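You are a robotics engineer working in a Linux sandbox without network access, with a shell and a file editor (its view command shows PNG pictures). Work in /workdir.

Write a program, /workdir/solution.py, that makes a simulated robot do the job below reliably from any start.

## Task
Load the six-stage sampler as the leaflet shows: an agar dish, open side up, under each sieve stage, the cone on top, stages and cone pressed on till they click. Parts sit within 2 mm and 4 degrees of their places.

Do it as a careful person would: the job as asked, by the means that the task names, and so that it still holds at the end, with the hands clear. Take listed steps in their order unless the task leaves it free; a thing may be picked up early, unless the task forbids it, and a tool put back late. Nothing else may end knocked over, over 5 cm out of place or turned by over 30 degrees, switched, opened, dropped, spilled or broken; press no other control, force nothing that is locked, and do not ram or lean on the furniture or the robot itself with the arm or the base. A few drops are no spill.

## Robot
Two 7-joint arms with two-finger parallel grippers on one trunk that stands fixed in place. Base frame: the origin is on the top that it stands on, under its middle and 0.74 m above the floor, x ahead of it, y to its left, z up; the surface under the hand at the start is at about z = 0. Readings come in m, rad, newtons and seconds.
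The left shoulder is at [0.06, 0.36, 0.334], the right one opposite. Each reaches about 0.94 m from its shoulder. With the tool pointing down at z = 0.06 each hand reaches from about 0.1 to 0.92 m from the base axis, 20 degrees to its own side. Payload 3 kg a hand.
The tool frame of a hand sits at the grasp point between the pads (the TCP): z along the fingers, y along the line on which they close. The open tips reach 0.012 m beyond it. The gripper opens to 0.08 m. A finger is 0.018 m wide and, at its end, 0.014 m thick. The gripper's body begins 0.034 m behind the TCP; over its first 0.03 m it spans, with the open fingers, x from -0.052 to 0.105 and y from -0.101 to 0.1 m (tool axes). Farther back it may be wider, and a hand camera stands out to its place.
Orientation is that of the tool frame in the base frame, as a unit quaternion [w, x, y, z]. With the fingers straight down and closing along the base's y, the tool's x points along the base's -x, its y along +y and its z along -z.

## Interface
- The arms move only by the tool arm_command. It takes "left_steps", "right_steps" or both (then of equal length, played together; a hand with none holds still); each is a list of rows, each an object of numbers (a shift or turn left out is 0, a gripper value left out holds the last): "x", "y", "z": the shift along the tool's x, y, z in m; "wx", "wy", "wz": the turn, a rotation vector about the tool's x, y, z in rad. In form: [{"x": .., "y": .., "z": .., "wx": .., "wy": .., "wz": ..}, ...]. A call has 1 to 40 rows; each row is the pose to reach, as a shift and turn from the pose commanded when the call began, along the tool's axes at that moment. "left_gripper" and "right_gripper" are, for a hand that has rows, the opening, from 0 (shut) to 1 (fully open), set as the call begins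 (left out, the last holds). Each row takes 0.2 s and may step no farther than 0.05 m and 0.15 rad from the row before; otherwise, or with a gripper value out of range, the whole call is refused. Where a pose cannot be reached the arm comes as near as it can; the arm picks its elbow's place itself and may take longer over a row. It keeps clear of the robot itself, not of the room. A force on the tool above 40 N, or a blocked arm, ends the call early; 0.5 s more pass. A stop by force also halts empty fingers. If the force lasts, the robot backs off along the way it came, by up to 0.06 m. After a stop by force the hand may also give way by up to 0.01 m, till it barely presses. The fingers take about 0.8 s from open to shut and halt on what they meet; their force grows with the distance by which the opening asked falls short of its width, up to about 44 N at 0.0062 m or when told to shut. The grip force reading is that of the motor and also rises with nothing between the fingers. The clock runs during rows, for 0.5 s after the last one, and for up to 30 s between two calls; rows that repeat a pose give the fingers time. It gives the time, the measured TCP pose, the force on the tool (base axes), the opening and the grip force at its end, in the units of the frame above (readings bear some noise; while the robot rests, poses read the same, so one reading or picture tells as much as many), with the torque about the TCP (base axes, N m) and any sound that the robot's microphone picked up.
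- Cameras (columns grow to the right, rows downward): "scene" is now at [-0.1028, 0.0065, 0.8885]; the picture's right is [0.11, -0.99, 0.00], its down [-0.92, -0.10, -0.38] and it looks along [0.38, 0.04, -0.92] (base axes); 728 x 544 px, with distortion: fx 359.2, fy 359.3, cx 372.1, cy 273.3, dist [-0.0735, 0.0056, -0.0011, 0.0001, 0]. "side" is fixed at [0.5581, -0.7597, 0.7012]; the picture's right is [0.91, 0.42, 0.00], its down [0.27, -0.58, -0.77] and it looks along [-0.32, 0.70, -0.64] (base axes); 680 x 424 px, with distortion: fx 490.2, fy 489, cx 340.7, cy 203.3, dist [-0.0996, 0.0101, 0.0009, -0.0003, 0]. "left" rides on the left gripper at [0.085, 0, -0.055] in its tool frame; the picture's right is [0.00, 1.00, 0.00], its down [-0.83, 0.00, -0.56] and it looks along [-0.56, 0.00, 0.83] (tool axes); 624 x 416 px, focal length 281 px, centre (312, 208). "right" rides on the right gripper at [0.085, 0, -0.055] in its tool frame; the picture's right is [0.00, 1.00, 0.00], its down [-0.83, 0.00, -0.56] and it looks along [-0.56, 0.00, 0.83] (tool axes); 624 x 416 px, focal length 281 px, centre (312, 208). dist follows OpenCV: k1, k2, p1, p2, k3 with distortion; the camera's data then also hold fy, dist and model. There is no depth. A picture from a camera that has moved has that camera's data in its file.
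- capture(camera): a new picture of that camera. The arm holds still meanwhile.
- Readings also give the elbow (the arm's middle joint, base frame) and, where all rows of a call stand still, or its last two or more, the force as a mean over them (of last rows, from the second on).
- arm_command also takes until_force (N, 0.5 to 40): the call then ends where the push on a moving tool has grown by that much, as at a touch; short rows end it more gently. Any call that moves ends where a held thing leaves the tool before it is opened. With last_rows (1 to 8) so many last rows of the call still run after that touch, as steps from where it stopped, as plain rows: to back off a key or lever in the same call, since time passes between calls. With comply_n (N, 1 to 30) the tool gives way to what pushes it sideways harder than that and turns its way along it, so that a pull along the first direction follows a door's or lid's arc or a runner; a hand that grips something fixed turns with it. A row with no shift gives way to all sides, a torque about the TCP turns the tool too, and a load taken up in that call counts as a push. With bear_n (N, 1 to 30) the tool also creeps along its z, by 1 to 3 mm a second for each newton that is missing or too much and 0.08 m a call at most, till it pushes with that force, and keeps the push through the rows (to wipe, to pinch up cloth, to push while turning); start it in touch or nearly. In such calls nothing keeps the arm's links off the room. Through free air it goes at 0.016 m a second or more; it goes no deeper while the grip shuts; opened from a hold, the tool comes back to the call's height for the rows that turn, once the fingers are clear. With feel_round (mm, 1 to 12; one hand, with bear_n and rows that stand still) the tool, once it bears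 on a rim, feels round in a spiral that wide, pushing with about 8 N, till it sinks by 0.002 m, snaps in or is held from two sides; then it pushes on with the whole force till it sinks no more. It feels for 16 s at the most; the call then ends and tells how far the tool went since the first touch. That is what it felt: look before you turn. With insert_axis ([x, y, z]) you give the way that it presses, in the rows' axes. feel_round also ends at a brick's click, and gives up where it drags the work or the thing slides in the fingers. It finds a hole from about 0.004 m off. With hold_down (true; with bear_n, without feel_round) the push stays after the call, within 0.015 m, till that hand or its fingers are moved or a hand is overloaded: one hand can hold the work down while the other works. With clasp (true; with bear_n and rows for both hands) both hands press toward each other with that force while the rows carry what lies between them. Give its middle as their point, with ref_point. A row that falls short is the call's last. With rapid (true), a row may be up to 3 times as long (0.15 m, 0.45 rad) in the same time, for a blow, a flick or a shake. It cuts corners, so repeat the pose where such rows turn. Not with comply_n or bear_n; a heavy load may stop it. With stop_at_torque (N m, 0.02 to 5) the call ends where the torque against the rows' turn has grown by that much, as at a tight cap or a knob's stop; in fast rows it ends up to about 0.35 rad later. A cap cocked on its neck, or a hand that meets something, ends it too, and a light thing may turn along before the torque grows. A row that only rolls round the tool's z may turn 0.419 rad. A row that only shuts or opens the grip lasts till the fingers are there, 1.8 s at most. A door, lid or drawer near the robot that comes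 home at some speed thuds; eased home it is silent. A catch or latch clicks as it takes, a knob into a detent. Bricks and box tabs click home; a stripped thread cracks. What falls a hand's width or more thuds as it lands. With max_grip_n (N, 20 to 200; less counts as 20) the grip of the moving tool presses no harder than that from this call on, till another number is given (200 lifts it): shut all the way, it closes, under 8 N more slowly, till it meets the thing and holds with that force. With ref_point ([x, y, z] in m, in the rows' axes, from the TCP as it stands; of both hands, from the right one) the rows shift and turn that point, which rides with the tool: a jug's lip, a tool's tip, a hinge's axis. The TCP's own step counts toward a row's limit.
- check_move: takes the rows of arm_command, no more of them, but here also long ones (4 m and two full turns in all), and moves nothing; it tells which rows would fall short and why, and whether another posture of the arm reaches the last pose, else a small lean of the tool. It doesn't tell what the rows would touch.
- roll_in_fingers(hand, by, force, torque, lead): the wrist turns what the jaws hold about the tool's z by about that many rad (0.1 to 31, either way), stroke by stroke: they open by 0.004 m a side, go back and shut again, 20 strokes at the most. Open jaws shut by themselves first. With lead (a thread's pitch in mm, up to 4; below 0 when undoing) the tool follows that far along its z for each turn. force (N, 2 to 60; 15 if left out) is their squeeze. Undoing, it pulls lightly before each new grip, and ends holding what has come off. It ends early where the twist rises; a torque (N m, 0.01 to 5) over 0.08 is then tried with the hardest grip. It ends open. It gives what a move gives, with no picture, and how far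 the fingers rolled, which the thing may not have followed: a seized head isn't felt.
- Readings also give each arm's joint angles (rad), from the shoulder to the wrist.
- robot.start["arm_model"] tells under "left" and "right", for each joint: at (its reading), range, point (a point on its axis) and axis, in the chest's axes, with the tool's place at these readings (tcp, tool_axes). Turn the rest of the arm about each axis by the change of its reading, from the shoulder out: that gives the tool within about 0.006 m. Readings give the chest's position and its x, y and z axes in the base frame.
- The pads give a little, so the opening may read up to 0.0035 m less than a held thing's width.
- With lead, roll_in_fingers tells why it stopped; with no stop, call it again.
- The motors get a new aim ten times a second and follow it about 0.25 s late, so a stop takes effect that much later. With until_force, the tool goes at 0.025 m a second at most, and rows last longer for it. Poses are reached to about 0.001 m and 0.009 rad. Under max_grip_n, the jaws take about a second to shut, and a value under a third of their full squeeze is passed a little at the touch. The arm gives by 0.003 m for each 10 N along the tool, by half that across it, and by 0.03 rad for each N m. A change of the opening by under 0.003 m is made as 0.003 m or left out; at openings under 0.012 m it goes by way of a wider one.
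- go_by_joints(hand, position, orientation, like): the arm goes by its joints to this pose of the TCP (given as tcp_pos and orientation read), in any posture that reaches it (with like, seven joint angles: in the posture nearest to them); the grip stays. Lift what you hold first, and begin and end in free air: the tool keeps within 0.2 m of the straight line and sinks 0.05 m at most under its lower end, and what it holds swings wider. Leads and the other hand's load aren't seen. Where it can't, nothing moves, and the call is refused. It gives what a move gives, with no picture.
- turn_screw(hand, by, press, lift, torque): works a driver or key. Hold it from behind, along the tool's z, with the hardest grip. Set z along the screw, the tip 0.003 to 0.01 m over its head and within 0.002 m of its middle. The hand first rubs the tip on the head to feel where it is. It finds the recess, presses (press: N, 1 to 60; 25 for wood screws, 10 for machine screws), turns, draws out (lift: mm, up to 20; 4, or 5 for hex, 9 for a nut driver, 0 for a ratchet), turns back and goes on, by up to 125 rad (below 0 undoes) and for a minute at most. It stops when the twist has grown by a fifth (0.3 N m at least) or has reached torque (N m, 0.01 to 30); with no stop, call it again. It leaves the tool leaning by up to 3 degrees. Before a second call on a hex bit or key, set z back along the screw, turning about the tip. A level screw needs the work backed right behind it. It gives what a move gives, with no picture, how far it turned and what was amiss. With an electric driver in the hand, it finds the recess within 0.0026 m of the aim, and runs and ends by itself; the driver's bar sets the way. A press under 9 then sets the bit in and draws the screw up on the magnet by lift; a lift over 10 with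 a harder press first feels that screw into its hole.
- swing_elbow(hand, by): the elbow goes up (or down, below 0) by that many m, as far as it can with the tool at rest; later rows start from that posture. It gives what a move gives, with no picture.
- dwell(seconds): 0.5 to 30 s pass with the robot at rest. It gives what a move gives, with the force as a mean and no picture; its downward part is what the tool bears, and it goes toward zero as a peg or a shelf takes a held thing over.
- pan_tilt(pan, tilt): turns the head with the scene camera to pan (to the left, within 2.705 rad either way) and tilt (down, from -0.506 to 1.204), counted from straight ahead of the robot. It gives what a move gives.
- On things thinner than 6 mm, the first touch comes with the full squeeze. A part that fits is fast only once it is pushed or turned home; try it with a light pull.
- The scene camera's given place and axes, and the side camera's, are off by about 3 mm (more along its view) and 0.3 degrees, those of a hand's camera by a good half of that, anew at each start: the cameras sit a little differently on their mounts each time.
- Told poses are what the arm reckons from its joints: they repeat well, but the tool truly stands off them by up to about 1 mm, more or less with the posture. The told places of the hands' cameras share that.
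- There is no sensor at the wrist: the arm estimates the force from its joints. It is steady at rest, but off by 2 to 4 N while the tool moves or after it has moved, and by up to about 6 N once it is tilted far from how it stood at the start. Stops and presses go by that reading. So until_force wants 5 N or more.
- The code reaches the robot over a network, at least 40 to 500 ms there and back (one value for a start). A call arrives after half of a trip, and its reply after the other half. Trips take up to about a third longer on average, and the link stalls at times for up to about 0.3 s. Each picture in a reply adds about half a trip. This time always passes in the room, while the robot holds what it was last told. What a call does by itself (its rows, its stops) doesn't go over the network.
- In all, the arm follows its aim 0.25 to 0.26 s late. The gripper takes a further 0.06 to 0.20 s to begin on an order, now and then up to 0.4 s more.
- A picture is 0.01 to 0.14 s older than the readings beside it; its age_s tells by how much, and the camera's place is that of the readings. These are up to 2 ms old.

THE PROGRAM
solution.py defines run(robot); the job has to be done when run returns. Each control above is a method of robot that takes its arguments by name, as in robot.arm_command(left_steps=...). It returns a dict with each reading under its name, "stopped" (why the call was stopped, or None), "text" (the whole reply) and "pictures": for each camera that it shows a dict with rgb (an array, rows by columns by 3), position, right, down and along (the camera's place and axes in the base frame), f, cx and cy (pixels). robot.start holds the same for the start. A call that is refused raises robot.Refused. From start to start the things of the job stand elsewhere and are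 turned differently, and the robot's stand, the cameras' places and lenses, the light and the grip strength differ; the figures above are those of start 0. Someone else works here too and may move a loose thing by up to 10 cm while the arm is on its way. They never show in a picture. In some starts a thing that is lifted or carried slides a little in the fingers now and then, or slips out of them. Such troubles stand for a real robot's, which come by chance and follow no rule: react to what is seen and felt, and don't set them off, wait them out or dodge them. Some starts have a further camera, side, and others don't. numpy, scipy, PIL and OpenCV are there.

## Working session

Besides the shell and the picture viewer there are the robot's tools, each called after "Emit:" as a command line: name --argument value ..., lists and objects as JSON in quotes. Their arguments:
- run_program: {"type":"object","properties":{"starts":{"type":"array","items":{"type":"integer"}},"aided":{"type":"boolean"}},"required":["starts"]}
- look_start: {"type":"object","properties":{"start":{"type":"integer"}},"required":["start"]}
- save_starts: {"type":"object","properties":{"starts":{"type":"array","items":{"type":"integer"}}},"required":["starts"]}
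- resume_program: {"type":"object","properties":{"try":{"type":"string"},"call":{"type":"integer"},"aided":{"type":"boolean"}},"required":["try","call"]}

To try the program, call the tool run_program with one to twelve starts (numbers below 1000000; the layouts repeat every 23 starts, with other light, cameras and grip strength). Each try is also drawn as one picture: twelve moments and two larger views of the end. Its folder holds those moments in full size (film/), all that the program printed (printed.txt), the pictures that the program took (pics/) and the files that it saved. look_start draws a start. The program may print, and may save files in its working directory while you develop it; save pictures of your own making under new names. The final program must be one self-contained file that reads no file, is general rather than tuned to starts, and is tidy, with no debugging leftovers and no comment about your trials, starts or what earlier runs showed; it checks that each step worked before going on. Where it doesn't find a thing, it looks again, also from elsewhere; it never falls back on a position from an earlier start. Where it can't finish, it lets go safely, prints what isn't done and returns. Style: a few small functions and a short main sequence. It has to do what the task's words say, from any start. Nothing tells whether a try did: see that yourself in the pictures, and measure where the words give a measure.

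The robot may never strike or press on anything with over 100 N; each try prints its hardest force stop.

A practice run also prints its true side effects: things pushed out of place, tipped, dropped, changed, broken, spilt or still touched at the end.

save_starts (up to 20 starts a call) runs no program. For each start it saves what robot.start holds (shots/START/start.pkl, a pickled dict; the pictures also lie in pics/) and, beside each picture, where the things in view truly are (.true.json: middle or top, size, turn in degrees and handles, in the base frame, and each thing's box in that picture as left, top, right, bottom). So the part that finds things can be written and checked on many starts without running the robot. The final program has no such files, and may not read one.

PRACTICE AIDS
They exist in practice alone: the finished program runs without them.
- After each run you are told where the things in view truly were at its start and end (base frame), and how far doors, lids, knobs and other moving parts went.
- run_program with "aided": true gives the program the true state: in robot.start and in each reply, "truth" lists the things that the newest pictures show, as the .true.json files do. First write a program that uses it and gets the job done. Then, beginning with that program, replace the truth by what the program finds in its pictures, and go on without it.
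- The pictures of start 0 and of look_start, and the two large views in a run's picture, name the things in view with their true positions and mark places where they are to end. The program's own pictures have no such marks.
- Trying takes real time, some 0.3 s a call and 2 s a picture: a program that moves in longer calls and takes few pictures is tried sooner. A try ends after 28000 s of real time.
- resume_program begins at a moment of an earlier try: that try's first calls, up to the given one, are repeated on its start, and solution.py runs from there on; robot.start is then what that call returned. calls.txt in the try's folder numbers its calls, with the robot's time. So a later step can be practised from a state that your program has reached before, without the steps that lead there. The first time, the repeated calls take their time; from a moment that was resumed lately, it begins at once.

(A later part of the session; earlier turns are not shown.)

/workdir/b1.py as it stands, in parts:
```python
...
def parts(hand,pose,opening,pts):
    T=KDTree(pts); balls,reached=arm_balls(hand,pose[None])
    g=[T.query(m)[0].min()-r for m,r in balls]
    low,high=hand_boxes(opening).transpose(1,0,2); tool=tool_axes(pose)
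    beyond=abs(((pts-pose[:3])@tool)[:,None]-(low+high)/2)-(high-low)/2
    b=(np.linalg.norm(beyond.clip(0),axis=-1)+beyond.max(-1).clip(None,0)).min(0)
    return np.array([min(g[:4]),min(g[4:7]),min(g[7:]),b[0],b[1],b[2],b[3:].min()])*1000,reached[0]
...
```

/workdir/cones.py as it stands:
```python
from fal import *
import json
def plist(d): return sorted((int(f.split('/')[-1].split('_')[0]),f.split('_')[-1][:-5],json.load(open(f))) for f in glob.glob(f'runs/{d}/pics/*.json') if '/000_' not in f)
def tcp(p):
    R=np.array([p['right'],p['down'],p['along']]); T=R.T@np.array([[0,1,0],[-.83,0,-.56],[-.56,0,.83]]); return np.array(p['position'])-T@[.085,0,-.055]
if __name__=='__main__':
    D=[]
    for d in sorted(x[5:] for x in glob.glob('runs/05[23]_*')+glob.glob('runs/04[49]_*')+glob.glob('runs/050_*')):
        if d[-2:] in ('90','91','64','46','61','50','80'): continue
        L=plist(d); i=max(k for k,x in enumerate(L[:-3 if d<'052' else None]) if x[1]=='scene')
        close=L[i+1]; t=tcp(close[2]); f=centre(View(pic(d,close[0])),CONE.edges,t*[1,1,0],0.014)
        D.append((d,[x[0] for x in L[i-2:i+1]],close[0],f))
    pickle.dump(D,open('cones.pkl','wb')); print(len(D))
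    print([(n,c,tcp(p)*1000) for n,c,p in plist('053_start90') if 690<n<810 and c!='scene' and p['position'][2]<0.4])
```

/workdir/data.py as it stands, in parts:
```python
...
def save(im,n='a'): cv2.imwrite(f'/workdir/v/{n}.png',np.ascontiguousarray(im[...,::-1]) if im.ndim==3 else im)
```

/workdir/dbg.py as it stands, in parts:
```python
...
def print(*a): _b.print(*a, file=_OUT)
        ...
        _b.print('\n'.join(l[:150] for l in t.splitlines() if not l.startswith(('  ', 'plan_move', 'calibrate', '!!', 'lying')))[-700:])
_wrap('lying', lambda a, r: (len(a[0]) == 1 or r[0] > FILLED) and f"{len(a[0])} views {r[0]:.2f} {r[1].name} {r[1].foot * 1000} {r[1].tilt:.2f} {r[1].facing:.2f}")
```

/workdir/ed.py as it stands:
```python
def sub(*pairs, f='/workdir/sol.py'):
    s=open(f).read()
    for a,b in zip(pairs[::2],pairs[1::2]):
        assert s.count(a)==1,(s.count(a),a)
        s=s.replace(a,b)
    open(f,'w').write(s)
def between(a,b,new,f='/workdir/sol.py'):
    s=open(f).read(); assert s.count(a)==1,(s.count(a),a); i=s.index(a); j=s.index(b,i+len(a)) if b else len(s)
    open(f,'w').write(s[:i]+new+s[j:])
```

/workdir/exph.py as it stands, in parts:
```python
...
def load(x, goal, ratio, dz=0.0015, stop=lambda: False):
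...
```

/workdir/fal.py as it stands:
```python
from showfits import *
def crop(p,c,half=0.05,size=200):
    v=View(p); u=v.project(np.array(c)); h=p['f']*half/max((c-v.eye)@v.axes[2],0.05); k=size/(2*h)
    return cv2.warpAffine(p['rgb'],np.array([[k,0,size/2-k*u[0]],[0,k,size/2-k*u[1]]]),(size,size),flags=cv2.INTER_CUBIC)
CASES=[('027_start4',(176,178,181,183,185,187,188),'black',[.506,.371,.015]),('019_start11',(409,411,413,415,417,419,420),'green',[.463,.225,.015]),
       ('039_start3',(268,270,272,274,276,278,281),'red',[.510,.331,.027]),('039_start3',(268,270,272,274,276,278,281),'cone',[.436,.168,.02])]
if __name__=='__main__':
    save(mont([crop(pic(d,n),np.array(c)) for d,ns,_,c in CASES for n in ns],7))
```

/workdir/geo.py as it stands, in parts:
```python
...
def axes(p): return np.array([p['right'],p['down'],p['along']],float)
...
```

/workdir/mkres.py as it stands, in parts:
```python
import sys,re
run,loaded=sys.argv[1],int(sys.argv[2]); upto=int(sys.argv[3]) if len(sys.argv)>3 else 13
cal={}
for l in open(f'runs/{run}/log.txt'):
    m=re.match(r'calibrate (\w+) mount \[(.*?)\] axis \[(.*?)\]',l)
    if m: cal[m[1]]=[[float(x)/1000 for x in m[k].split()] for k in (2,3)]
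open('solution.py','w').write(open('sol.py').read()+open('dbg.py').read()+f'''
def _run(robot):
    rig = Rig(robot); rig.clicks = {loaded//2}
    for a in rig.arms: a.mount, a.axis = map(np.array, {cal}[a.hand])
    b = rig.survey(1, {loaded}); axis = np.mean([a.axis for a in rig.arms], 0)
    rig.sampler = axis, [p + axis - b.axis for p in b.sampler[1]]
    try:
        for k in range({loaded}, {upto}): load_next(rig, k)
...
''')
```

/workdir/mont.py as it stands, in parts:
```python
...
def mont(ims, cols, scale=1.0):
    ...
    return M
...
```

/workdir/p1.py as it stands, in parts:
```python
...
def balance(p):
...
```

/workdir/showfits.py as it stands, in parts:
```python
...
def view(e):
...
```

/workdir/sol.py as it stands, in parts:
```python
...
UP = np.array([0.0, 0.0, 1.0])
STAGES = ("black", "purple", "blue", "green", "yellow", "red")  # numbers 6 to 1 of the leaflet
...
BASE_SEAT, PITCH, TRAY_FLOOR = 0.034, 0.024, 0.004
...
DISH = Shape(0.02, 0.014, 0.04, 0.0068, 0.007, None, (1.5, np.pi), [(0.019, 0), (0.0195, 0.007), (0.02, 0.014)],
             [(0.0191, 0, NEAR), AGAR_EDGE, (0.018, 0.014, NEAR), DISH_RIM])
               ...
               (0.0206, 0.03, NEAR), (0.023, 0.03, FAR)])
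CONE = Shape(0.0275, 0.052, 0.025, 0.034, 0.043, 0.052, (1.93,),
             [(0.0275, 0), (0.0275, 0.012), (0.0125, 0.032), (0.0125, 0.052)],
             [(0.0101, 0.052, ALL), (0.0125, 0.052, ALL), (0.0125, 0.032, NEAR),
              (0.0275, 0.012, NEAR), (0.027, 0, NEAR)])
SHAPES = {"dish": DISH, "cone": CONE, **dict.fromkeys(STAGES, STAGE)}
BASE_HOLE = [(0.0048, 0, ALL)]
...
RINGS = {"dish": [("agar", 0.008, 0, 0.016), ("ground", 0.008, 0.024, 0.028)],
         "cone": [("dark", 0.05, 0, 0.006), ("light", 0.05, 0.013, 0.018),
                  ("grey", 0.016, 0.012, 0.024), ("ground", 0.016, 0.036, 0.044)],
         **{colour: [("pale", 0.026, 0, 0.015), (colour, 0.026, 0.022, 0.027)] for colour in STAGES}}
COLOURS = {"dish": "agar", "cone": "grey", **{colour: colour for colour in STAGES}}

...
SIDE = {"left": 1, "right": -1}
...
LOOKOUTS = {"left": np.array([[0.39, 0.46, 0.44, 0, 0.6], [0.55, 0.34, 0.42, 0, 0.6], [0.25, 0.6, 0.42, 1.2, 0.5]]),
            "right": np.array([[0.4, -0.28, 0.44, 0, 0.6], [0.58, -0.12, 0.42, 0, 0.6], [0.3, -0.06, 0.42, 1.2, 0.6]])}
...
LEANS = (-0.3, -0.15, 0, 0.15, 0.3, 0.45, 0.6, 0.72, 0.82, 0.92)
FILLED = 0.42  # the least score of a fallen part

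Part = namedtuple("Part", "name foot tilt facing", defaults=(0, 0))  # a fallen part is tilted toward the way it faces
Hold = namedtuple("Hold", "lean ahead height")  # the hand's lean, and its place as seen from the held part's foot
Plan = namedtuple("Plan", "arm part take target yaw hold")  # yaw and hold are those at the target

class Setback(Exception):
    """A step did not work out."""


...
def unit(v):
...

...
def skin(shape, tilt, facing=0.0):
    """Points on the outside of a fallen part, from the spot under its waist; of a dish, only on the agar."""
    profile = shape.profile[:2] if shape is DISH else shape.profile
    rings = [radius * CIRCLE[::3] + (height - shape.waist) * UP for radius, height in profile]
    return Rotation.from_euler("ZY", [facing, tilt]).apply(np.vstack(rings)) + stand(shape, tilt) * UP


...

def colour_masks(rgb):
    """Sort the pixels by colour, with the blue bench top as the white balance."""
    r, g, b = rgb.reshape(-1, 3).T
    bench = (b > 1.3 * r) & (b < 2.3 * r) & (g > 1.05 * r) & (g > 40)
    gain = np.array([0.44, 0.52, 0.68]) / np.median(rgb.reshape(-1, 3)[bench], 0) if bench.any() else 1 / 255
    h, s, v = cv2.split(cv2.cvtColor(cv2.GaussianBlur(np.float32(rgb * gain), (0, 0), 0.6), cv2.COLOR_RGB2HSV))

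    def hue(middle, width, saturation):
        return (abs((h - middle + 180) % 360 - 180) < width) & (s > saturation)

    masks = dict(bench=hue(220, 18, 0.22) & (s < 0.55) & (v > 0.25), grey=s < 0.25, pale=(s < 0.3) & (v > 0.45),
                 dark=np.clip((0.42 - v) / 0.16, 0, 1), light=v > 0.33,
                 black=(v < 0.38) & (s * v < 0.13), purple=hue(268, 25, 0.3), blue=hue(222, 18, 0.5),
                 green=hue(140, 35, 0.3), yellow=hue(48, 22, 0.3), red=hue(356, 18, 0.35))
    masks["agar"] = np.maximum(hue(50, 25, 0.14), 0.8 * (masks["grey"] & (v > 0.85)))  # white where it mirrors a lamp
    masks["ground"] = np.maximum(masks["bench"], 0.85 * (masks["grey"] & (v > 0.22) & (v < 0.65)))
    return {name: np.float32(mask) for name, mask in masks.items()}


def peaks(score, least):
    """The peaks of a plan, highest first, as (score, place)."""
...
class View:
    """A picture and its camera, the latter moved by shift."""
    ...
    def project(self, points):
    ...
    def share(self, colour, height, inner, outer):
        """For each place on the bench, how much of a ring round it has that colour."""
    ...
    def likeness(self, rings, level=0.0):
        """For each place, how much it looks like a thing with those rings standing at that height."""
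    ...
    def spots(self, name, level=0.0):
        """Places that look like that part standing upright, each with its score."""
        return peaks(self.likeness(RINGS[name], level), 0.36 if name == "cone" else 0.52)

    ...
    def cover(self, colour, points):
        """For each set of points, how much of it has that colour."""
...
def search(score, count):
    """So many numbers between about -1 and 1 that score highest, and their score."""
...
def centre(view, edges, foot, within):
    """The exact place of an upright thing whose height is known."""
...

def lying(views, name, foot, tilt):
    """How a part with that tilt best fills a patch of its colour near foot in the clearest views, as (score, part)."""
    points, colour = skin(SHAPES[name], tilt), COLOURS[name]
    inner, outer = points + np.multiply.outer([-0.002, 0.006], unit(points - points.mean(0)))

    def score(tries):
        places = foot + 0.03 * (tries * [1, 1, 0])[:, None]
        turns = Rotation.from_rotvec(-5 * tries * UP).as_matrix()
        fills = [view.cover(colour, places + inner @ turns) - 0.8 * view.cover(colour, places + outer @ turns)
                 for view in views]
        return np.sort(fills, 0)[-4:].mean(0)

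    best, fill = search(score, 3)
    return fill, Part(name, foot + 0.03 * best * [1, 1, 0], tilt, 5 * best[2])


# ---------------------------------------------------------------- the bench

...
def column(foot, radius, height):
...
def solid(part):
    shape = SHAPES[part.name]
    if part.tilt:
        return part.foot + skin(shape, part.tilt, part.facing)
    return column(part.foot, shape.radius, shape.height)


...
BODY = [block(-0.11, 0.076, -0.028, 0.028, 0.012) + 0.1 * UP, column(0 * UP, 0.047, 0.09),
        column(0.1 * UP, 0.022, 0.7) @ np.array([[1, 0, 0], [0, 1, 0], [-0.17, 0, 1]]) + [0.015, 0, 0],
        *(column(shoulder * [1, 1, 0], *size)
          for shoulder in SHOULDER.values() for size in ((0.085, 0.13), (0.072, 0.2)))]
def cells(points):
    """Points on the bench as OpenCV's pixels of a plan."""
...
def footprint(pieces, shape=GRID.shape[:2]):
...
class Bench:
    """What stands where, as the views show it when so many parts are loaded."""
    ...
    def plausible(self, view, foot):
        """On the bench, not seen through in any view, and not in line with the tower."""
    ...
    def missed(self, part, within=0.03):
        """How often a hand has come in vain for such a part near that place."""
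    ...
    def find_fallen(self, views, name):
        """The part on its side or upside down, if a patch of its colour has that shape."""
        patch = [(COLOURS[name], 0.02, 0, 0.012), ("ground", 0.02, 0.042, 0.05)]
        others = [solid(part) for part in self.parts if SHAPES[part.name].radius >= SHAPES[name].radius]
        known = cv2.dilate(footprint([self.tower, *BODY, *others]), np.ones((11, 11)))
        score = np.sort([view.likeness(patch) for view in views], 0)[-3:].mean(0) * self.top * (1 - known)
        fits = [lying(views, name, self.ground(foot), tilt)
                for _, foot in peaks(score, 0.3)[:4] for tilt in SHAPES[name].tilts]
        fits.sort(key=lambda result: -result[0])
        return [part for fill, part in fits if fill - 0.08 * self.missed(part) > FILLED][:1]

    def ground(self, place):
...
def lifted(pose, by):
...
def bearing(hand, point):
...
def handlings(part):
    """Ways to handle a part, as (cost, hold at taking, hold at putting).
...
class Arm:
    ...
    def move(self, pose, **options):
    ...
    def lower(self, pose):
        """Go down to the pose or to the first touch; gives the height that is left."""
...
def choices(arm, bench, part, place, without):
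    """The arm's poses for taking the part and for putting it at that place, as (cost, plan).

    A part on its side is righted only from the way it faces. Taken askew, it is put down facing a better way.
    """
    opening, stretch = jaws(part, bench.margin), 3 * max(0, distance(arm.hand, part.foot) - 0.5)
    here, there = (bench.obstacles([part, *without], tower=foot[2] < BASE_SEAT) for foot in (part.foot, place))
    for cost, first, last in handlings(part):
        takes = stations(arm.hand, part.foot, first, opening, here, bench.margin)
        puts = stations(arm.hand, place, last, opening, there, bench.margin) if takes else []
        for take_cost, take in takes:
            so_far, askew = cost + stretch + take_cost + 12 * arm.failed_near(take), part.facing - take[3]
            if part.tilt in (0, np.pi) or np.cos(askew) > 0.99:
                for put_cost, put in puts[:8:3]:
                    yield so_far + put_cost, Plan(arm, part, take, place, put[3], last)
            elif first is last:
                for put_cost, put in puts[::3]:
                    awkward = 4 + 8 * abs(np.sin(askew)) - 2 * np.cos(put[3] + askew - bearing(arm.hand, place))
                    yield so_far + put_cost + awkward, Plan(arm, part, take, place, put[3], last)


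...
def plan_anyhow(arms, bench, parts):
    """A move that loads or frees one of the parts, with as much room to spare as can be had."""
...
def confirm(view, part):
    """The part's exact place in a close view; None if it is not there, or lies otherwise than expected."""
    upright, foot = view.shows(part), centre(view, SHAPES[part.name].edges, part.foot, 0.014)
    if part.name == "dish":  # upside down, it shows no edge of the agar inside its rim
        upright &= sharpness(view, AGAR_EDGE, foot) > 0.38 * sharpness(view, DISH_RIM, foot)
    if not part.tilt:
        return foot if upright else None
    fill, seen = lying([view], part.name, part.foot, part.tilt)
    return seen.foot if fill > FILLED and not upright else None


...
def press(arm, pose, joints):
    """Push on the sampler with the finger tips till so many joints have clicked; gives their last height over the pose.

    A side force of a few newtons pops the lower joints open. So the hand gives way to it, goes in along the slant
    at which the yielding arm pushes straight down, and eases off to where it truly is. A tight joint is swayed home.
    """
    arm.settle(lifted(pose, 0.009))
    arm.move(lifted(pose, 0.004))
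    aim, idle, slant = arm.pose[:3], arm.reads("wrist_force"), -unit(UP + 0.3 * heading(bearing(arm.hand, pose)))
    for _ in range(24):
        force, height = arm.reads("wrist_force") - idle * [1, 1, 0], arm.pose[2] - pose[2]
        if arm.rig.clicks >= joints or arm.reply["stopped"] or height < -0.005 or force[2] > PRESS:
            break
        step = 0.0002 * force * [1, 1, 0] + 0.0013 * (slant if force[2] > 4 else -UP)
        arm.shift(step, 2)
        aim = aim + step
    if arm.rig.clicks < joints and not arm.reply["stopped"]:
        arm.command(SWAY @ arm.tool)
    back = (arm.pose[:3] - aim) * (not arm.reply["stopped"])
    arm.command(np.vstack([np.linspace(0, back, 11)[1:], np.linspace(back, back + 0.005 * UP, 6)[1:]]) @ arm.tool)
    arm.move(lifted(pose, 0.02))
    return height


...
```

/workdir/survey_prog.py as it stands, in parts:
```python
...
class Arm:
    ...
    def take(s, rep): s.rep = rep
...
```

```bash
cd /workdir && cat > e.py <<'E'
from ed import *
sub('''def colour_masks(rgb):
    """Sort the pixels by colour, with the blue bench top as the white balance."""''','''def colour_masks(rgb, centimetre):
    """Sort the pixels by colour, with the blue bench top as the white balance; a centimetre is about so many pixels."""''',
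'''    return {name: np.float32(mask) for name, mask in masks.items()}''','''    spread = cv2.morphologyEx(np.log(v), cv2.MORPH_GRADIENT, np.ones((centimetre | 1,) * 2))
    masks["gleam"] = np.clip(spread / 0.2 - 1, 0, 1)  # bright next to dark, unlike the tray's even grey
    return {name: np.float32(mask) for name, mask in masks.items()}''',
'colour_masks(rgb)\n        self.planes','colour_masks(rgb, round(0.01 * picture["f"] / self.eye[2]))\n        self.planes')
E
python e.py; cat > t3.py <<'E'
from cones import *
C=[('053_start90',n,[.433,.26,.026]) for n in (773,775,777,781,784,804)]+[('053_start90',n,[.442,.276,.021]) for n in (815,817,823,826,858)]+[('039_start3',n,[.436,.168,.02]) for n in (268,276)]+[('053_start90',823,[.31,-.01,.02])]
rows=[[],[],[],[]]
for d,n,c in C:
    p=pic(d,n); v=View(p); rows[0].append(crop(p,np.array(c),0.05,90))
    for r,m in zip(rows[1:],('grey','gleam','bench')): r.append(crop({**p,'rgb':np.uint8(np.dstack([v.masks[m]]*3)*255)},np.array(c),0.05,90))
save(mont(sum(rows,[]),len(C)))
E
python t3.py
```

```text
(no output)
```

View /workdir/v/a.png

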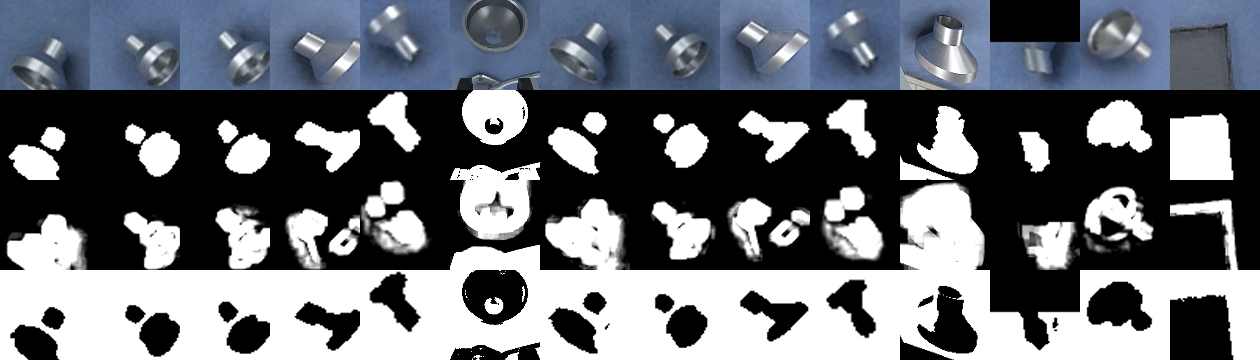

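```bash
cd /workdir && cat > t4.py <<'E'
from cones import *
D=pickle.load(open('cones.pkl','rb'))
VAR={'old':[], 'g.008-.015':[("gleam",0.05,0.008,0.015)], 'g0-.02':[("gleam",0.04,0,0.02)]}
res={k:dict(t=[],c=[],f=[]) for k in VAR}
sets=[(d,ns,c,f) for d,ns,c,f in D]+[('053_start90',ns,None,None) for ns in ((815,817,819,821,823,825,826),(873,875,877,879,881,883,884))]
for d,ns,c,f in sets:
    V=[View(pic(d,n)) for n in ns]; b=Bench(V,13); b.loaded=12; cv=c and View(pic(d,c))
    for k,extra in VAR.items():
        R=RINGS['cone']+extra
        P=[(s,p) for v in V for s,p in peaks(v.likeness(R),0.1) if b.plausible(v,p)]
        res[k]['f'].append(max([s for s,p in P if f is None or np.linalg.norm((p-f)[:2])>0.03],default=0))
        if c:
            res[k]['t'].append(max([s for s,p in P if np.linalg.norm((p-f)[:2])<0.014],default=0))
            res[k]['c'].append(max([s for s,p in peaks(cv.likeness(R),0.1) if np.linalg.norm((p-f)[:2])<0.014],default=0))
for k,r in res.items(): print(k,'true',np.sort(r['t'])[:8],'close',np.sort(r['c'])[:8],'false',np.sort(r['f'])[-8:])
E
time python t4.py
```

```text
old true [0.6  0.62 0.63 0.65 0.66 0.66 0.66 0.66] close [0.35 0.42 0.45 0.46 0.46 0.48 0.49 0.5 ] false [0.43 0.44 0.48 0.48 0.48 0.49 0.5  0.51]
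g.008-.015 true [0.55 0.57 0.58 0.59 0.59 0.6  0.62 0.62] close [0.33 0.38 0.42 0.44 0.45 0.46 0.47 0.49] false [0.28 0.28 0.28 0.29 0.3  0.32 0.32 0.37]
g0-.02 true [0.42 0.43 0.45 0.46 0.5  0.5  0.51 0.51] close [0.29 0.32 0.36 0.37 0.39 0.4  0.4  0.4 ] false [0.24 0.24 0.25 0.25 0.26 0.26 0.27 0.29]
real	2m13.076s
user	2m14.449s
sys	0m0.528s
```

```bash
cd /workdir && cat > t5.py <<'E'
from cones import *
D=pickle.load(open('cones.pkl','rb')); R=RINGS['cone']+[("gleam",0.05,0.008,0.015)]; O=[]
for d,ns,c,f in D:
    v=View(pic(d,c)); s,p=max([(s,p) for s,p in peaks(v.likeness(R),0.1) if np.linalg.norm((p-f)[:2])<0.014],key=lambda x:x[0]); j,i=cells(p[None])[0]
    O.append((s,d,c,f,np.array([v.share(*r)[i,j] for r in R])))
O.sort(key=lambda x:x[0])
for s,d,c,f,sh in O[:8]: print(round(float(s),2),d,c,sh)
save(mont([crop(pic(d,c),f+0.03*UP,0.05,150) for s,d,c,f,sh in O[:8]],8))
E
python t5.py
```

```text
0.33 053_start82 643 [1.   0.99 0.45 0.79 0.98]
0.38 044_start59 561 [1.   1.   0.54 0.8  0.99]
0.42 053_start84 626 [1.   1.   0.47 1.   0.98]
0.44 044_start55 560 [1.   1.   0.51 0.94 0.99]
0.45 044_start60 640 [0.97 1.   0.49 0.98 1.  ]
0.46 044_start54 589 [1.  1.  0.5 1.  1. ]
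0.47 053_start81 612 [1.  1.  0.5 1.  1. ]
0.49 053_start88 577 [1.   1.   0.58 0.93 0.98]
```

View /workdir/v/a.png

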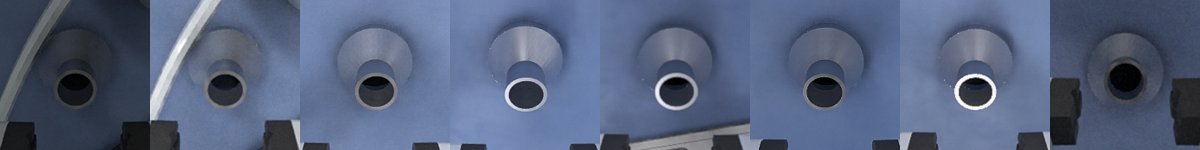

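```bash
cd /workdir && cat > e.py <<'E'
from ed import *
sub('''    masks["gleam"] =''','''    masks["steel"] = np.clip((0.33 - s) / 0.06, 0, 1)  # it mirrors some of the bench's blue
    masks["gleam"] =''',
'''         "cone": [("dark", 0.05, 0, 0.006), ("light", 0.05, 0.013, 0.018),
                  ("grey", 0.016''','''         "cone": [("dark", 0.05, 0, 0.006), ("gleam", 0.05, 0.007, 0.013), ("light", 0.05, 0.013, 0.018),
                  ("steel", 0.016''',
'"cone": "grey"','"cone": "steel"',
'0.025, 0.034, 0.043, 0.052','0.025, 0.034, 0.01, 0.052')
E
python e.py; sed -i "s/^VAR=.*/VAR={'new':[]}/" t4.py; cat > t6.py <<'E'
from cones import *
D=pickle.load(open('cones.pkl','rb'))
T=[('053_start90',ns,[.445,.28,0]) for ns in ((769,770,771),(811,812,813),(773,775,777,779,781,783,784),(815,817,819,821,823,825,826),(873,875,877,879,881,883,884))]+[('039_start3',(268,270,272,274,276,278,281),[.436,.168,0])]
def cand(V,b):
    out=[]
    known = cv2.dilate(footprint([b.tower, *BODY, *[solid(p) for p in b.parts]]), np.ones((11, 11)))
    for extra in ([],[("gleam",0.02,0,0.02)]):
        patch=[("steel",0.02,0,0.012),("ground",0.02,0.042,0.05)]+extra
        out.append(peaks(np.sort([v.likeness(patch) for v in V],0)[-3:].mean(0)*b.top*(1-known),0.1)[:3])
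    return out
for d,ns,c in T:
    V=[View(pic(d,n)) for n in ns]; b=Bench(V,13); b.loaded=12; P=cand(V,b)[1]
    print(d,len(ns),[(round(float(s),2),round(np.linalg.norm(p-c)*1000),*(lambda r:(round(float(r[0]),2),round(float(r[1].facing%6.283),2)))(lying(V,'cone',b.ground(p),1.93))) for s,p in P])
for n in (804,858): r=lying([View(pic('053_start90',n))],'cone',np.array([.45,.285,0]),1.93); print(n,r)
F=[]
for d,ns,c,f in D[::2]:
    V=[View(pic(d,n)) for n in ns]; b=Bench(V,13); b.loaded=12; b.parts=[Part('cone',f)]; P=cand(V,b)[1]
    F+=[(round(float(s),2),round(float(lying(V,'cone',b.ground(p),1.93)[0]),2)) for s,p in P[:2]]
print(sorted(F)[-8:]); print(sorted(F,key=lambda x:x[1])[-8:])
E
python t4.py & python t6.py; wait
```

```text
053_start90 3 [(0.65, 24, 0.39, 4.07), (0.34, 365, 0.21, 1.87), (0.33, 274, 0.32, 1.15)]
053_start90 3 [(0.65, 22, 0.38, 3.94), (0.35, 370, 0.25, 2.84), (0.32, 272, 0.32, 1.16)]
053_start90 7 [(0.94, 6, 0.48, 3.98), (0.73, 27, 0.48, 3.98), (0.49, 430, 0.35, 3.15)]
053_start90 7 [(0.93, 11, 0.46, 3.91), (0.7, 23, 0.46, 3.91), (0.5, 428, 0.34, 3.12)]
053_start90 7 [(0.93, 9, 0.46, 3.89), (0.5, 430, 0.35, 3.13), (0.42, 274, 0.34, 1.39)]
039_start3 7 [(0.68, 4, 0.53, 1.13), (0.5, 467, 0.34, 3.04), (0.44, 225, 0.33, 6.06)]
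804 (np.float32(0.5600746), Part(name='cone', foot=array([0.45, 0.29, 0.  ]), tilt=1.93, facing=np.float64(0.6962647101471963)))
858 (np.float32(0.45041075), Part(name='cone', foot=array([0.45, 0.29, 0.  ]), tilt=1.93, facing=np.float64(-2.3907533057582904)))
[(0.4, 0.29), (0.4, 0.34), (0.41, 0.19), (0.41, 0.24), (0.41, 0.38), (0.43, 0.32), (0.43, 0.39), (0.45, 0.38)]
[(0.3, 0.33), (0.4, 0.34), (0.37, 0.37), (0.31, 0.37), (0.45, 0.38), (0.41, 0.38), (0.43, 0.39), (0.38, 0.41)]
new true [0.69 0.69 0.69 0.69 0.71 0.72 0.73 0.78] close [0.57 0.62 0.66 0.66 0.67 0.67 0.68 0.68] false [0.33 0.33 0.33 0.34 0.36 0.37 0.37 0.38]
```

```bash
cd /workdir && cat > e.py <<'E'
from ed import *
sub('''COLOURS = {"dish": "agar", "cone": "steel", **{colour: colour for colour in STAGES}}
''','''
# A fallen part shows as a patch of its colour, which its shape has to fill so well.
COLOURS = {"dish": "agar", "cone": "steel", **{colour: colour for colour in STAGES}}
PATCHES = {name: [(colour, 0.02, 0, 0.012), ("ground", 0.02, 0.042, 0.05)] for name, colour in COLOURS.items()}
PATCHES["cone"] += [("gleam", 0.02, 0, 0.014), ("gleam", 0.02, 0.014, 0.022)]
FILLED = {**dict.fromkeys(COLOURS, 0.42), "cone": 0.36}
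''',
'''FILLED = 0.42  # the least score of a fallen part
''','',
'''Part = namedtuple("Part", "name foot tilt facing", defaults=(0, 0))  # a fallen part is tilted toward the way it faces
''','',
'''class Setback(Exception):''','''class Part(namedtuple("Part", "name foot tilt facing", defaults=(0, 0))):
    """A loose part. If fallen, it is tilted toward the way it faces, and is gripped where it is widest."""

    @property
    def shape(self):
        shape = SHAPES[self.name]
        return shape._replace(grip=2 * shape.radius) if self.tilt else shape


class Setback(Exception):''',
'shape.profile[:2] if shape is DISH','shape.profile[:2] if shape == DISH',
'0.36 if name == "cone" else 0.52','0.44 if name == "cone" else 0.52',
'''        patch = [(COLOURS[name], 0.02, 0, 0.012), ("ground", 0.02, 0.042, 0.05)]
''','',
'''        score = np.sort([view.likeness(patch) for view in views], 0)''','''        score = np.sort([view.likeness(PATCHES[name]) for view in views], 0)''',
'self.missed(part) > FILLED]','self.missed(part) > FILLED[name]]',
'fill > FILLED and','fill > FILLED[part.name] and',
'''    shape = SHAPES[part.name]
    if part.tilt:
        return part.foot + skin(shape, part.tilt, part.facing)
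    return column(part.foot, shape.radius, shape.height)''','''    if part.tilt:
        return part.foot + skin(part.shape, part.tilt, part.facing)
    return column(part.foot, part.shape.radius, part.shape.height)''',
'''    """Sort the pixels by colour, with the blue bench top as the white balance; a centimetre is about so many pixels."""''','''    """Sort the pixels by colour, with the blue bench top as the white balance; a centimetre spans so many pixels."""''')
s=open('sol.py').read().replace('SHAPES[part.name]','part.shape'); open('sol.py','w').write(s)
E
python e.py; sed -i 's/r\[0\] > FILLED)/r[0] > FILLED[r[1].name])/' dbg.py; grep -n 'part.shape' sol.py | cut -c1-130; awk 'length>120{print NR": "$0}' sol.py; cat > t6.py <<'E'
from cones import *
D=pickle.load(open('cones.pkl','rb'))
_p=sol.peaks; last=[]
def pk(s,l):
    global last
    if l==0.3: last=[round(float(x),2) for x,_ in _p(s,0.1)[:3]]
    return _p(s,l)
sol.peaks=pk
T=[('053_start90',ns) for ns in ((769,770,771),(741,743,745,747,749,751,752),(815,817,819,821,823,825,826),(873,875,877,879,881,883,884))]+[('039_start3',(268,270,272,274,276,278,281))]
for d,ns in T:
    b=Bench([View(pic(d,n)) for n in ns],12); print(d,len(ns),b.parts,last)
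for n in (804,858): print(n,confirm(View(pic('053_start90',n)),Part('cone',np.array([.45,.29,0]),1.93,0)))
F=[]
for d,ns,c,f in D[::2]:
    V=[View(pic(d,n)) for n in ns]; b=Bench(V,12); assert np.linalg.norm((b.parts[0].foot-f)[:2])<0.01,(d,b.parts,f); r=b.find_fallen(V,'cone'); F.append((last[0],len(r)))
print(sorted(F)[-8:])
for c in handlings(Part('cone',0*UP,1.93,0)):
    if c[1] is not c[2]: print(np.array(c[1])*[1,1e3,1e3],np.array(c[2])*[1,1e3,1e3])
E
python t6.py
```

```text
275:        return part.foot + skin(part.shape, part.tilt, part.facing)
276:    return column(part.foot, part.shape.radius, part.shape.height)
384:        others = [solid(part) for part in self.parts if part.shape.radius >= SHAPES[name].radius]
456:    shape = part.shape
529:    return part.shape.grip + (0.01 if margin >= 0 else 0.005) + 0.008 * np.sin(part.tilt)
788:    shape, obstacles = part.shape, bench.obstacles([part, *without])
828:    upright, foot = view.shows(part), centre(view, part.shape.edges, part.foot, 0.014)
839:    shape = part.shape
936:    shape = part.shape
963:    shape, obstacles = part.shape, bench.obstacles([part])
053_start90 3 [Part(name='cone', foot=array([0.45, 0.28, 0.  ]), tilt=1.93, facing=np.float64(4.067538012884999))] [0.5, 0.4, 0.18]
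053_start90 7 [Part(name='cone', foot=array([0.45, 0.28, 0.  ]), tilt=1.93, facing=np.float64(-2.243451301074722))] [0.88, 0.61, 0.34]
053_start90 7 [Part(name='cone', foot=array([0.45, 0.29, 0.  ]), tilt=1.93, facing=np.float64(-2.369318505507398))] [0.86, 0.58, 0.34]
053_start90 7 [Part(name='cone', foot=array([0.45, 0.29, 0.  ]), tilt=1.93, facing=np.float64(3.88781018285141))] [0.86, 0.35, 0.24]
039_start3 7 [Part(name='cone', foot=array([0.43, 0.15, 0.  ]), tilt=1.93, facing=np.float64(1.13469669764722))] [0.49, 0.31, 0.2]
804 [0.45 0.29 0.  ]
858 [0.45 0.28 0.  ]
[(0.22, 0), (0.23, 0), (0.24, 0), (0.24, 0), (0.25, 0), (0.26, 0), (0.29, 0), (0.33, 0)]
[ 0.92  2.39 26.47] [-0.35  0.71 27.04]
[ 0.72  1.98 26.47] [-0.4   0.86 28.59]
[ 0.45  1.3  26.47] [-0.45  0.81 29.75]
```

```bash
cd /workdir && cat > mkcal.py <<'E'
from cones import *
d=sys.argv[1]; L=plist(d); S=[k for k,x in enumerate(L) if x[1]=='scene']
b=Bench([View(pic(d,x[0])) for x in L[:S[0]+1]]); o=open(f'runs/{d}/log.txt','w')
M=np.array([[0,1,0],[-.8315,0,-.5556],[-.5556,0,.8315]])
for h in SIDE:
    hole=b.axis+BASE_SEAT*UP; A,B=[0.05*np.eye(5)[:3]],[np.zeros(3)]
    for n,c,p in L[S[0]+1:S[1]-2]:
        if c!=h: continue
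        v=View(pic(d,n)); hole=centre(v,BASE_HOLE,hole,0.012); u=unit(hole-v.eye); X=np.eye(3)-np.outer(u,u)
        A.append(X@np.c_[-(v.axes.T@M),np.eye(3)[:,:2]]); B.append(X@(v.eye-BASE_SEAT*UP))
    s=np.linalg.lstsq(np.vstack(A),np.hstack(B),rcond=None)[0]*1000
    for f in (o,sys.stdout): print(f'calibrate {h} mount {s[:3]} axis {np.r_[s[3:],0]}',file=f)
E
python mkcal.py 053_start90; python mkres.py 053_start90 12; grep -n capture runs/053_start90/calls.txt | tail -106 | head -8
```

```text
calibrate left mount [ 1.13  0.82 -1.01] axis [293.38 128.49   0.  ]
calibrate right mount [-1.75 -1.05 -1.1 ] axis [292.59 128.84   0.  ]
728:728 1220.2 s capture
730:730 1223.8 s capture
732:732 1227.4 s capture
734:734 1231.0 s capture
736:736 1234.8 s capture
737:737 1235.5 s capture
757:757 1268.9 s capture
764:764 1283.2 s capture
```

Emit:
resume_program --try "053_start90" --call 737 --aided true

```text
start 90: the program ran to its end; ended at 1658 s after 261 calls; force stops 1, the hardest at 40 N; side effects: none; picture: runs/054_start90/film.png
truly, at the start (base frame, m): small agar dish middle [0.43, -0.005, 0.011], turned 161.0 degrees; small agar dish middle [0.127, -0.188, 0.007], turned -64.0 degrees; small agar dish middle [0.411, -0.105, 0.011], turned 9.0 degrees; small agar dish middle [0.504, 0.029, 0.007], turned -16.0 degrees; small agar dish middle [0.107, 0.015, 0.007], turned 63.0 degrees; small agar dish middle [0.463, -0.216, 0.011], turned -35.0 degrees; sieve stage middle [0.354, 0.284, 0.015], turned 162.0 degrees; sieve stage middle [0.452, 0.191, 0.015], turned -135.0 degrees; sieve stage middle [0.33, 0.448, 0.015], turned 3.0 degrees; sieve stage middle [0.256, 0.398, 0.015], turned -156.0 degrees; sieve stage middle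 [0.252, 0.6, 0.015], turned -132.0 degrees; sieve stage middle [0.262, 0.263, 0.015], turned -126.0 degrees; inlet cone middle [0.454, 0.302, 0.026], turned 73.0 degrees; leaflet middle [0.629, 0.331, 0.133], turned -80.0 degrees; dish tray middle [0.388, -0.119, 0.005], turned -84.0 degrees
truly, at the end (base frame, m): small agar dish middle [0.293, 0.128, 0.041], turned 178.0 degrees; small agar dish middle [0.293, 0.129, 0.137], turned -29.0 degrees; small agar dish middle [0.293, 0.129, 0.113], turned 81.0 degrees; small agar dish middle [0.293, 0.129, 0.089], turned 16.0 degrees; small agar dish middle [0.293, 0.129, 0.065], turned 131.0 degrees; small agar dish middle [0.293, 0.129, 0.161], turned -68.0 degrees; sieve stage middle [0.293, 0.128, 0.049], turned 160.0 degrees; sieve stage middle [0.293, 0.128, 0.073], turned -105.0 degrees; sieve stage middle [0.293, 0.128, 0.097], turned -62.0 degrees; sieve stage middle [0.293, 0.128, 0.121], turned 145.0 degrees; sieve stage middle [0.293, 0.128, 0.145], turned 132.0 degrees; sieve stage middle [0.293, 0.128, 0.17], turned -154.0 degrees; inlet cone middle [0.293, 0.128, 0.205], turned 150.0 degrees; leaflet middle [0.629, 0.331, 0.133], turned -80.0 degrees
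plan_room for cone: cone
plan_room for cone: cone
plan_room for cone: cone
plan_room for cone: cone
Another try with the cone part: the left arm did not arrive (stopped in row 2 (left hand): the force on the tool passed its limit at 40 N (the reading
END [('t', 1, 0), ('c', 1, 0)] 13 [0. 1.]
```

```bash
cd /workdir && cat > rl.sh <<'E'
grep -v '^  j\|NONE\|o0.00' runs/$1/log.txt | awk '/^plan_move/{last=$0; next} {if(last) print last; last=""; print}' | cut -c1-150 | head -${2:-40}
E
sh rl.sh 054_start90
```

```text
lying 3 views 0.42 cone [452.63 284.07   0.  ] 1.93 4.04
lying 3 views 0.41 cone [453.39 283.84   0.  ] 1.93 4.07
lying 7 views 0.48 cone [451.14 284.68   0.  ] 1.93 -2.29
lying 7 views 0.48 cone [451.05 284.57   0.  ] 1.93 3.99
lying 7 views 0.37 cone [ 601.83 -153.97    0.  ] 1.93 3.13
plan_move cone [451.05 284.57   0.  ] TILT 1.93 3.99 left twist -2.10 lean -0.15 to [340. 620.   0.]
plan_room for cone: cone
  fit confirm pic39 d[-5.37 -7.03  0.  ] turn 0.0 sc 0.74 true-fit [ -3.68  -4.54 -15.  ] tilt 111
lying 1 views 0.55 cone [448.96 284.32   0.  ] 1.93 -2.68
  c43 t1310.1 left [449.2 284.8  26.6] F[-0.3  1.   1.9] o0.0543 q3 -0.075  | 
  c48 t1318.2 left [381.  460.6  26.5] F[-2.8  1.9 -0.1] o0.0543 q3 -0.222 row 9 (left hand): the force on the tool changed by as much as was asked;  
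lying 7 views 0.41 cone [381.62 462.65   0.  ] 1.93 3.72
lying 7 views 0.41 cone [379.81 464.9    0.  ] 1.93 -2.41
plan_move cone [381.62 462.65   0.  ] TILT 1.93 3.72 left twist -2.85 lean -0.15 to [300. 700.   0.]
plan_room for cone: cone
  fit confirm pic89 d[-8.89 -3.81  0.  ] turn 0.0 sc 0.67 true-fit [ -5.73  -3.84 -20.  ] tilt 111
lying 1 views 0.56 cone [377.7  464.03   0.  ] 1.93 -2.45
  c96 t1397.9 left [377.9 464.5  26.6] F[-1.9 -0.7  0.4] o0.0547 q3 -0.485  | 
lying 7 views 0.47 cone [289.52 624.02   0.  ] 1.93 -1.76
lying 7 views 0.47 cone [289.67 623.99   0.  ] 1.93 4.52
plan_move cone [289.52 624.02   0.  ] TILT 1.93 -1.76 left twist -2.70 lean -0.15 to [420. 340.   0.]
plan_room for cone: cone
  fit confirm pic141 d[-3.14 -7.72  0.  ] turn 0.0 sc 0.63 true-fit [  0.62  -7.3  -25.  ] tilt 111
lying 1 views 0.57 cone [288.74 622.34   0.  ] 1.93 -1.73
  c147 t1478.0 left [289.2 622.8  26.3] F[ 0.7 -0.4  1.2] o0.0547 q3 -0.709  | 
  c148 t1479.6 left [289.2 622.9  86.3] F[0.9 2.  0.1] o0.0448 q3 -1.122 row 2 (left hand): the held thing left the tool; the commanded pose is now | 
lying 7 views 0.50 cone [295.17 597.61   0.  ] 1.93 1.60
plan_move cone [295.17 597.61   0.  ] TILT 1.93 1.60 left twist 0.75 lean 0.92 to [380. 300.   0.]
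plan_room for cone: cone
  fit confirm pic192 d[-0.12  1.05  0.  ] turn 0.0 sc 0.87 true-fit [ -0.05  13.34 -16.  ] tilt 111
lying 1 views 0.49 cone [304.65 612.48   0.  ] 1.93 -2.51
  c199 t1563.3 left [304.7 615.2  27.2] F[-2.6  0.2  2. ] o0.0236 q3 -0.424  | 
  c203 t1569.5 left [460.1 661.1  59.4] F[-0.9  1.9  1.5] o0.0236 q3 -0.724 row 2 (left hand): the force on the tool passed its limit at 40 N (the rea
Another try with the cone part: the left arm did not arrive (stopped in row 2 (left hand): the force on the tool passed its limit at 40 N (the reading
plan_move cone [457.21 636.39   0.  ] left twist -0.00 lean 0.0 to [293.38 128.49 178.  ]
  fit confirm pic218 d[-0.31 -1.25  0.  ] turn 0.0 sc 1.48 true-fit [-0.9  -0.14  0.  ] tilt 0
  c228 t1608.0 left [456.4 635.   45.9] F[-0.1  1.6 -0.7] o0.0243 q3 -0.152  | 
  fit seen_hold pic233 d[ 0.45 -0.45 -0.57] turn 0.4 sc 1.65 true-fit [-0.25  1.15  0.07] tilt 0
  fit seen_hold pic233 d[ 0.43 -0.43 -0.49] turn 0.5 sc 1.65 true-fit [-0.23  1.13 -0.01] tilt 0
  c242 t1631.5 left [293.8 128.5 284. ] F[-1.8  0.8  1. ] o0.0 q3 0.028  | 
```

```bash
cd /workdir && cat > t7.py <<'E'
from cones import *
d='054_start90'; L=[(n,p) for n,c,p in plist(d) if n>752 and c!='scene' and p['position'][2]<0.3] or [(n,p) for n,c,p in plist(d) if c!='scene' and p['position'][2]<0.3]
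print([n for n,_ in L])
P=[([451,284.6],3.99),([381.6,462.6],3.72),([289.5,624],-1.76),([295.2,597.6],1.6)]
a,b=[],[]
for (n,_),(f,fa) in zip(L,P):
    p=pic(d,n); v=View(p); f=np.r_[f,0]/1000
    b.append(crop({**p,'rgb':np.uint8(np.dstack([v.masks['steel']]*3)*255)},f+0.02*UP,0.07,150))
    for u in v.project(f+skin(CONE,1.93,fa)): cv2.circle(p['rgb'],tuple(np.int32(u).tolist()),1,(255,0,0),-1)
    a.append(crop(p,f+0.02*UP,0.07,150))
save(mont(a+b,8))
E
python t7.py
```

```text
[834, 884, 936, 987, 1013]
```

View /workdir/v/a.png

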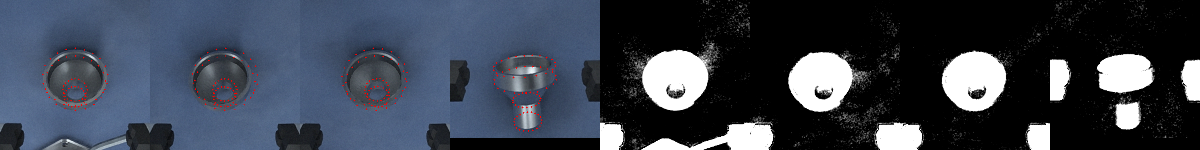

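```bash
cd /workdir && cat > e.py <<'E'
from ed import *
between("def lying(","# ---------------------------------------------------------------- the bench",'''def lying(views, guess, swing=5.0):
    """Shift a fallen part and swing it round till it best fills its patch in the clearest views, as (score, part)."""
    points, colour = skin(guess.shape, guess.tilt, guess.facing), COLOURS[guess.name]
    inner, outer = points + np.multiply.outer([-0.002, 0.006], unit(points - points.mean(0)))

    def score(tries):
        places = guess.foot + 0.03 * (tries * [1, 1, 0])[:, None]
        turns = Rotation.from_rotvec(-swing * tries * UP).as_matrix()
        fills = [view.cover(colour, places + inner @ turns) - 0.8 * view.cover(colour, places + outer @ turns)
                 for view in views]
        return np.sort(fills, 0)[-4:].mean(0)

    best, fill = search(score, 3)
    return fill, guess._replace(foot=guess.foot + 0.03 * best * [1, 1, 0], facing=guess.facing + swing * best[2])


''')
sub("lying(views, name, self.ground(foot), tilt)","lying(views, Part(name, self.ground(foot), tilt))",
"lying([view], part.name, part.foot, part.tilt)","lying([view], part, 0.25)",
"""        arm.move(lifted(pose, 0.02))
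        arm.lower(pose)""","""        arm.move(lifted(pose, 0.02), until_force=12)
        arm.lower(pose)""",
"if part.tilt in (0, np.pi) or np.cos(askew) > 0.99:","if part.tilt in (0, np.pi) or (first is not last and np.cos(askew) > 0.99):",
"- 2 * np.cos(put[3] + askew","- 4 * np.cos(put[3] + askew","awkward = 4 + 8 *","awkward = 4 + 12 *",
"Taken askew, it is put down facing a better way.","Failing that, it is put down facing a better way.")
E
python e.py; cat > t7.py <<'E'
from cones import *
d='054_start90'
P=[([451,284.6],3.99),([381.6,462.6],3.72),([289.5,624],-1.76),([295.2,597.6],1.6)]
class A(Arm):
    def __init__(s,h,axis): s.hand=h; s.axis=axis; s.letdowns=[]
    pose=property(lambda s: LOOKOUTS[s.hand][0])
    def can_follow(s,p): return True
b=Bench([View(pic('053_start90',n)) for n in (815,817,819,821,823,825,826)],12); arms=[A(h,b.axis) for h in SIDE]
for n,(f,fa) in zip([834, 884, 936, 987],P):
    q=Part('cone',np.r_[f,0]/1000,1.93,fa); r=lying([View(pic(d,n))],q,0.25); print(round(float(r[0]),2),(r[1].foot-q.foot)*1000,round(r[1].facing-fa,2),confirm(View(pic(d,n)),q) is not None)
    b.parts=[q]; p=plan_anyhow(arms,b,[q]); print('   ',p.arm.hand,p.take,p.target,round(p.yaw,2),np.array(p.hold),'new twist',round((p.yaw+fa-p.take[3]-bearing(p.arm.hand,p.target)+np.pi)%(2*np.pi)-np.pi,2))
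E
python t7.py; awk 'length>120{print NR": "$0}' sol.py; python mkres.py 053_start90 12
```

```text
0.53 [-1.44 -0.53  0.  ] 0.08 True
    left [ 0.45  0.28  0.03 -1.99  0.3 ] [0.38 0.46 0.  ] 0.6 [0.3  0.   0.03] new twist -0.0
0.57 [-4.19  2.35  0.  ] 0.11 True
    left [0.38 0.46 0.03 0.61 0.3 ] [0.3  0.62 0.  ] 2.48 [0.3  0.   0.03] new twist -1.52
0.59 [-1.37 -1.18  0.  ] 0.03 True
    left [0.29 0.63 0.03 1.31 0.82] [0.38 0.46 0.  ] 1.95 [0.82 0.   0.03] new twist -1.42
0.42 [-2.65 -0.1   0.  ] -0.1 True
    left [0.3  0.6  0.03 1.54 0.92] [0.46 0.66 0.  ] 1.69 [-0.35  0.    0.03] new twist 1.11
```

Emit:
resume_program --try "053_start90" --call 737 --aided true

```text
start 90: the program ran to its end; ended at 1508 s after 160 calls; force stops 0; side effects: none; picture: runs/055_start90/film.png
truly, at the start (base frame, m): small agar dish middle [0.43, -0.005, 0.011], turned 161.0 degrees; small agar dish middle [0.127, -0.188, 0.007], turned -64.0 degrees; small agar dish middle [0.411, -0.105, 0.011], turned 9.0 degrees; small agar dish middle [0.504, 0.029, 0.007], turned -16.0 degrees; small agar dish middle [0.107, 0.015, 0.007], turned 63.0 degrees; small agar dish middle [0.463, -0.216, 0.011], turned -35.0 degrees; sieve stage middle [0.354, 0.284, 0.015], turned 162.0 degrees; sieve stage middle [0.452, 0.191, 0.015], turned -135.0 degrees; sieve stage middle [0.33, 0.448, 0.015], turned 3.0 degrees; sieve stage middle [0.256, 0.398, 0.015], turned -156.0 degrees; sieve stage middle [0.252, 0.6, 0.015], turned -132.0 degrees; sieve stage middle [0.262, 0.263, 0.015], turned -126.0 degrees; inlet cone middle [0.454, 0.302, 0.026], turned 73.0 degrees; leaflet middle [0.629, 0.331, 0.133], turned -80.0 degrees; dish tray middle [0.388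, -0.119, 0.005], turned -84.0 degrees
truly, at the end (base frame, m): sieve stage middle [0.293, 0.128, 0.049], turned 160.0 degrees; sieve stage middle [0.293, 0.128, 0.073], turned -105.0 degrees; sieve stage middle [0.293, 0.128, 0.097], turned -62.0 degrees; sieve stage middle [0.293, 0.128, 0.121], turned 145.0 degrees; sieve stage middle [0.293, 0.128, 0.145], turned 132.0 degrees; sieve stage middle [0.293, 0.128, 0.169], turned -154.0 degrees; inlet cone middle [0.293, 0.128, 0.204], turned -150.0 degrees; leaflet middle [0.629, 0.331, 0.133], turned -80.0 degrees
plan_room for cone: cone
plan_room for cone: cone
seen_hold SLID [-1.21  0.98  4.68]
END [] 7 [0. 0.]
```

```bash
cd /workdir && sh rl.sh 055_start90 24
```

```text
lying 3 views 0.41 cone [452.24 283.77   0.  ] 1.93 4.08
lying 3 views 0.41 cone [452.2  283.63   0.  ] 1.93 -2.21
lying 3 views 0.40 cone [453.17 283.57   0.  ] 1.93 4.07
lying 3 views 0.40 cone [453.25 283.62   0.  ] 1.93 -2.21
lying 7 views 0.47 cone [452.75 283.98   0.  ] 1.93 -2.26
lying 7 views 0.47 cone [452.74 284.05   0.  ] 1.93 4.02
plan_move cone [452.75 283.98   0.  ] TILT 1.93 -2.26 left twist -1.80 lean 0.3 to [340. 620.   0.]
plan_room for cone: cone
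  fit confirm pic39 d[8.63 9.07 0.  ] turn 0.0 sc 0.76 true-fit [-19.38 -20.05 -15.  ] tilt 111
lying 1 views 0.54 cone [452.41 284.44   0.  ] 1.93 -2.30
  c42 t1310.8 left [452.  283.6  27. ] F[-0.2 -0.5  1. ] o0.0551 q3 -0.035  | 
lying 7 views 0.50 cone [381.18 461.53   0.  ] 1.93 0.32
plan_move cone [381.18 461.53   0.  ] TILT 1.93 0.32 left twist -0.00 lean 0.72 to [300. 700.   0.]
plan_room for cone: cone
  fit confirm pic87 d[-9.44 -3.19  0.  ] turn 0.0 sc 1.04 true-fit [ 22.26   7.66 -17.  ] tilt 111
lying 1 views 0.51 cone [382.31 459.53   0.  ] 1.93 0.37
  c98 t1401.7 left [384.7 460.   26.2] F[-1.   1.6 -0.3] o0.054 q3 -0.127  | 
plan_move cone [306.86 618.99   0.  ] left twist -0.00 lean 0.15 to [293.38 128.49 178.  ]
  fit confirm pic121 d[ 1.5  -2.85  0.  ] turn 0.0 sc 1.53 true-fit [-0.35 -0.14  0.  ] tilt 0
  c126 t1456.1 left [308.6 616.3  47.2] F[-0.5  1.2  1.4] o0.0239 q3 -0.25  | 
  fit seen_hold pic131 d[ 0.48 -0.47 -3.49] turn 2.5 sc 1.06 true-fit [-1.06  1.96 -1.7 ] tilt 1
  fit seen_hold pic131 d[-1.22  1.2  -4.66] turn 0.8 sc 1.32 true-fit [ 0.64  0.28 -0.53] tilt 1
seen_hold SLID [-1.21  0.98  4.68]
  c135 t1472.3 left [294.5 127.2 231.7] F[-0.3  1.8  1.2] o0.0239 q3 0.019 row 5 (left hand): the force on the tool changed by as much as was asked;  
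```

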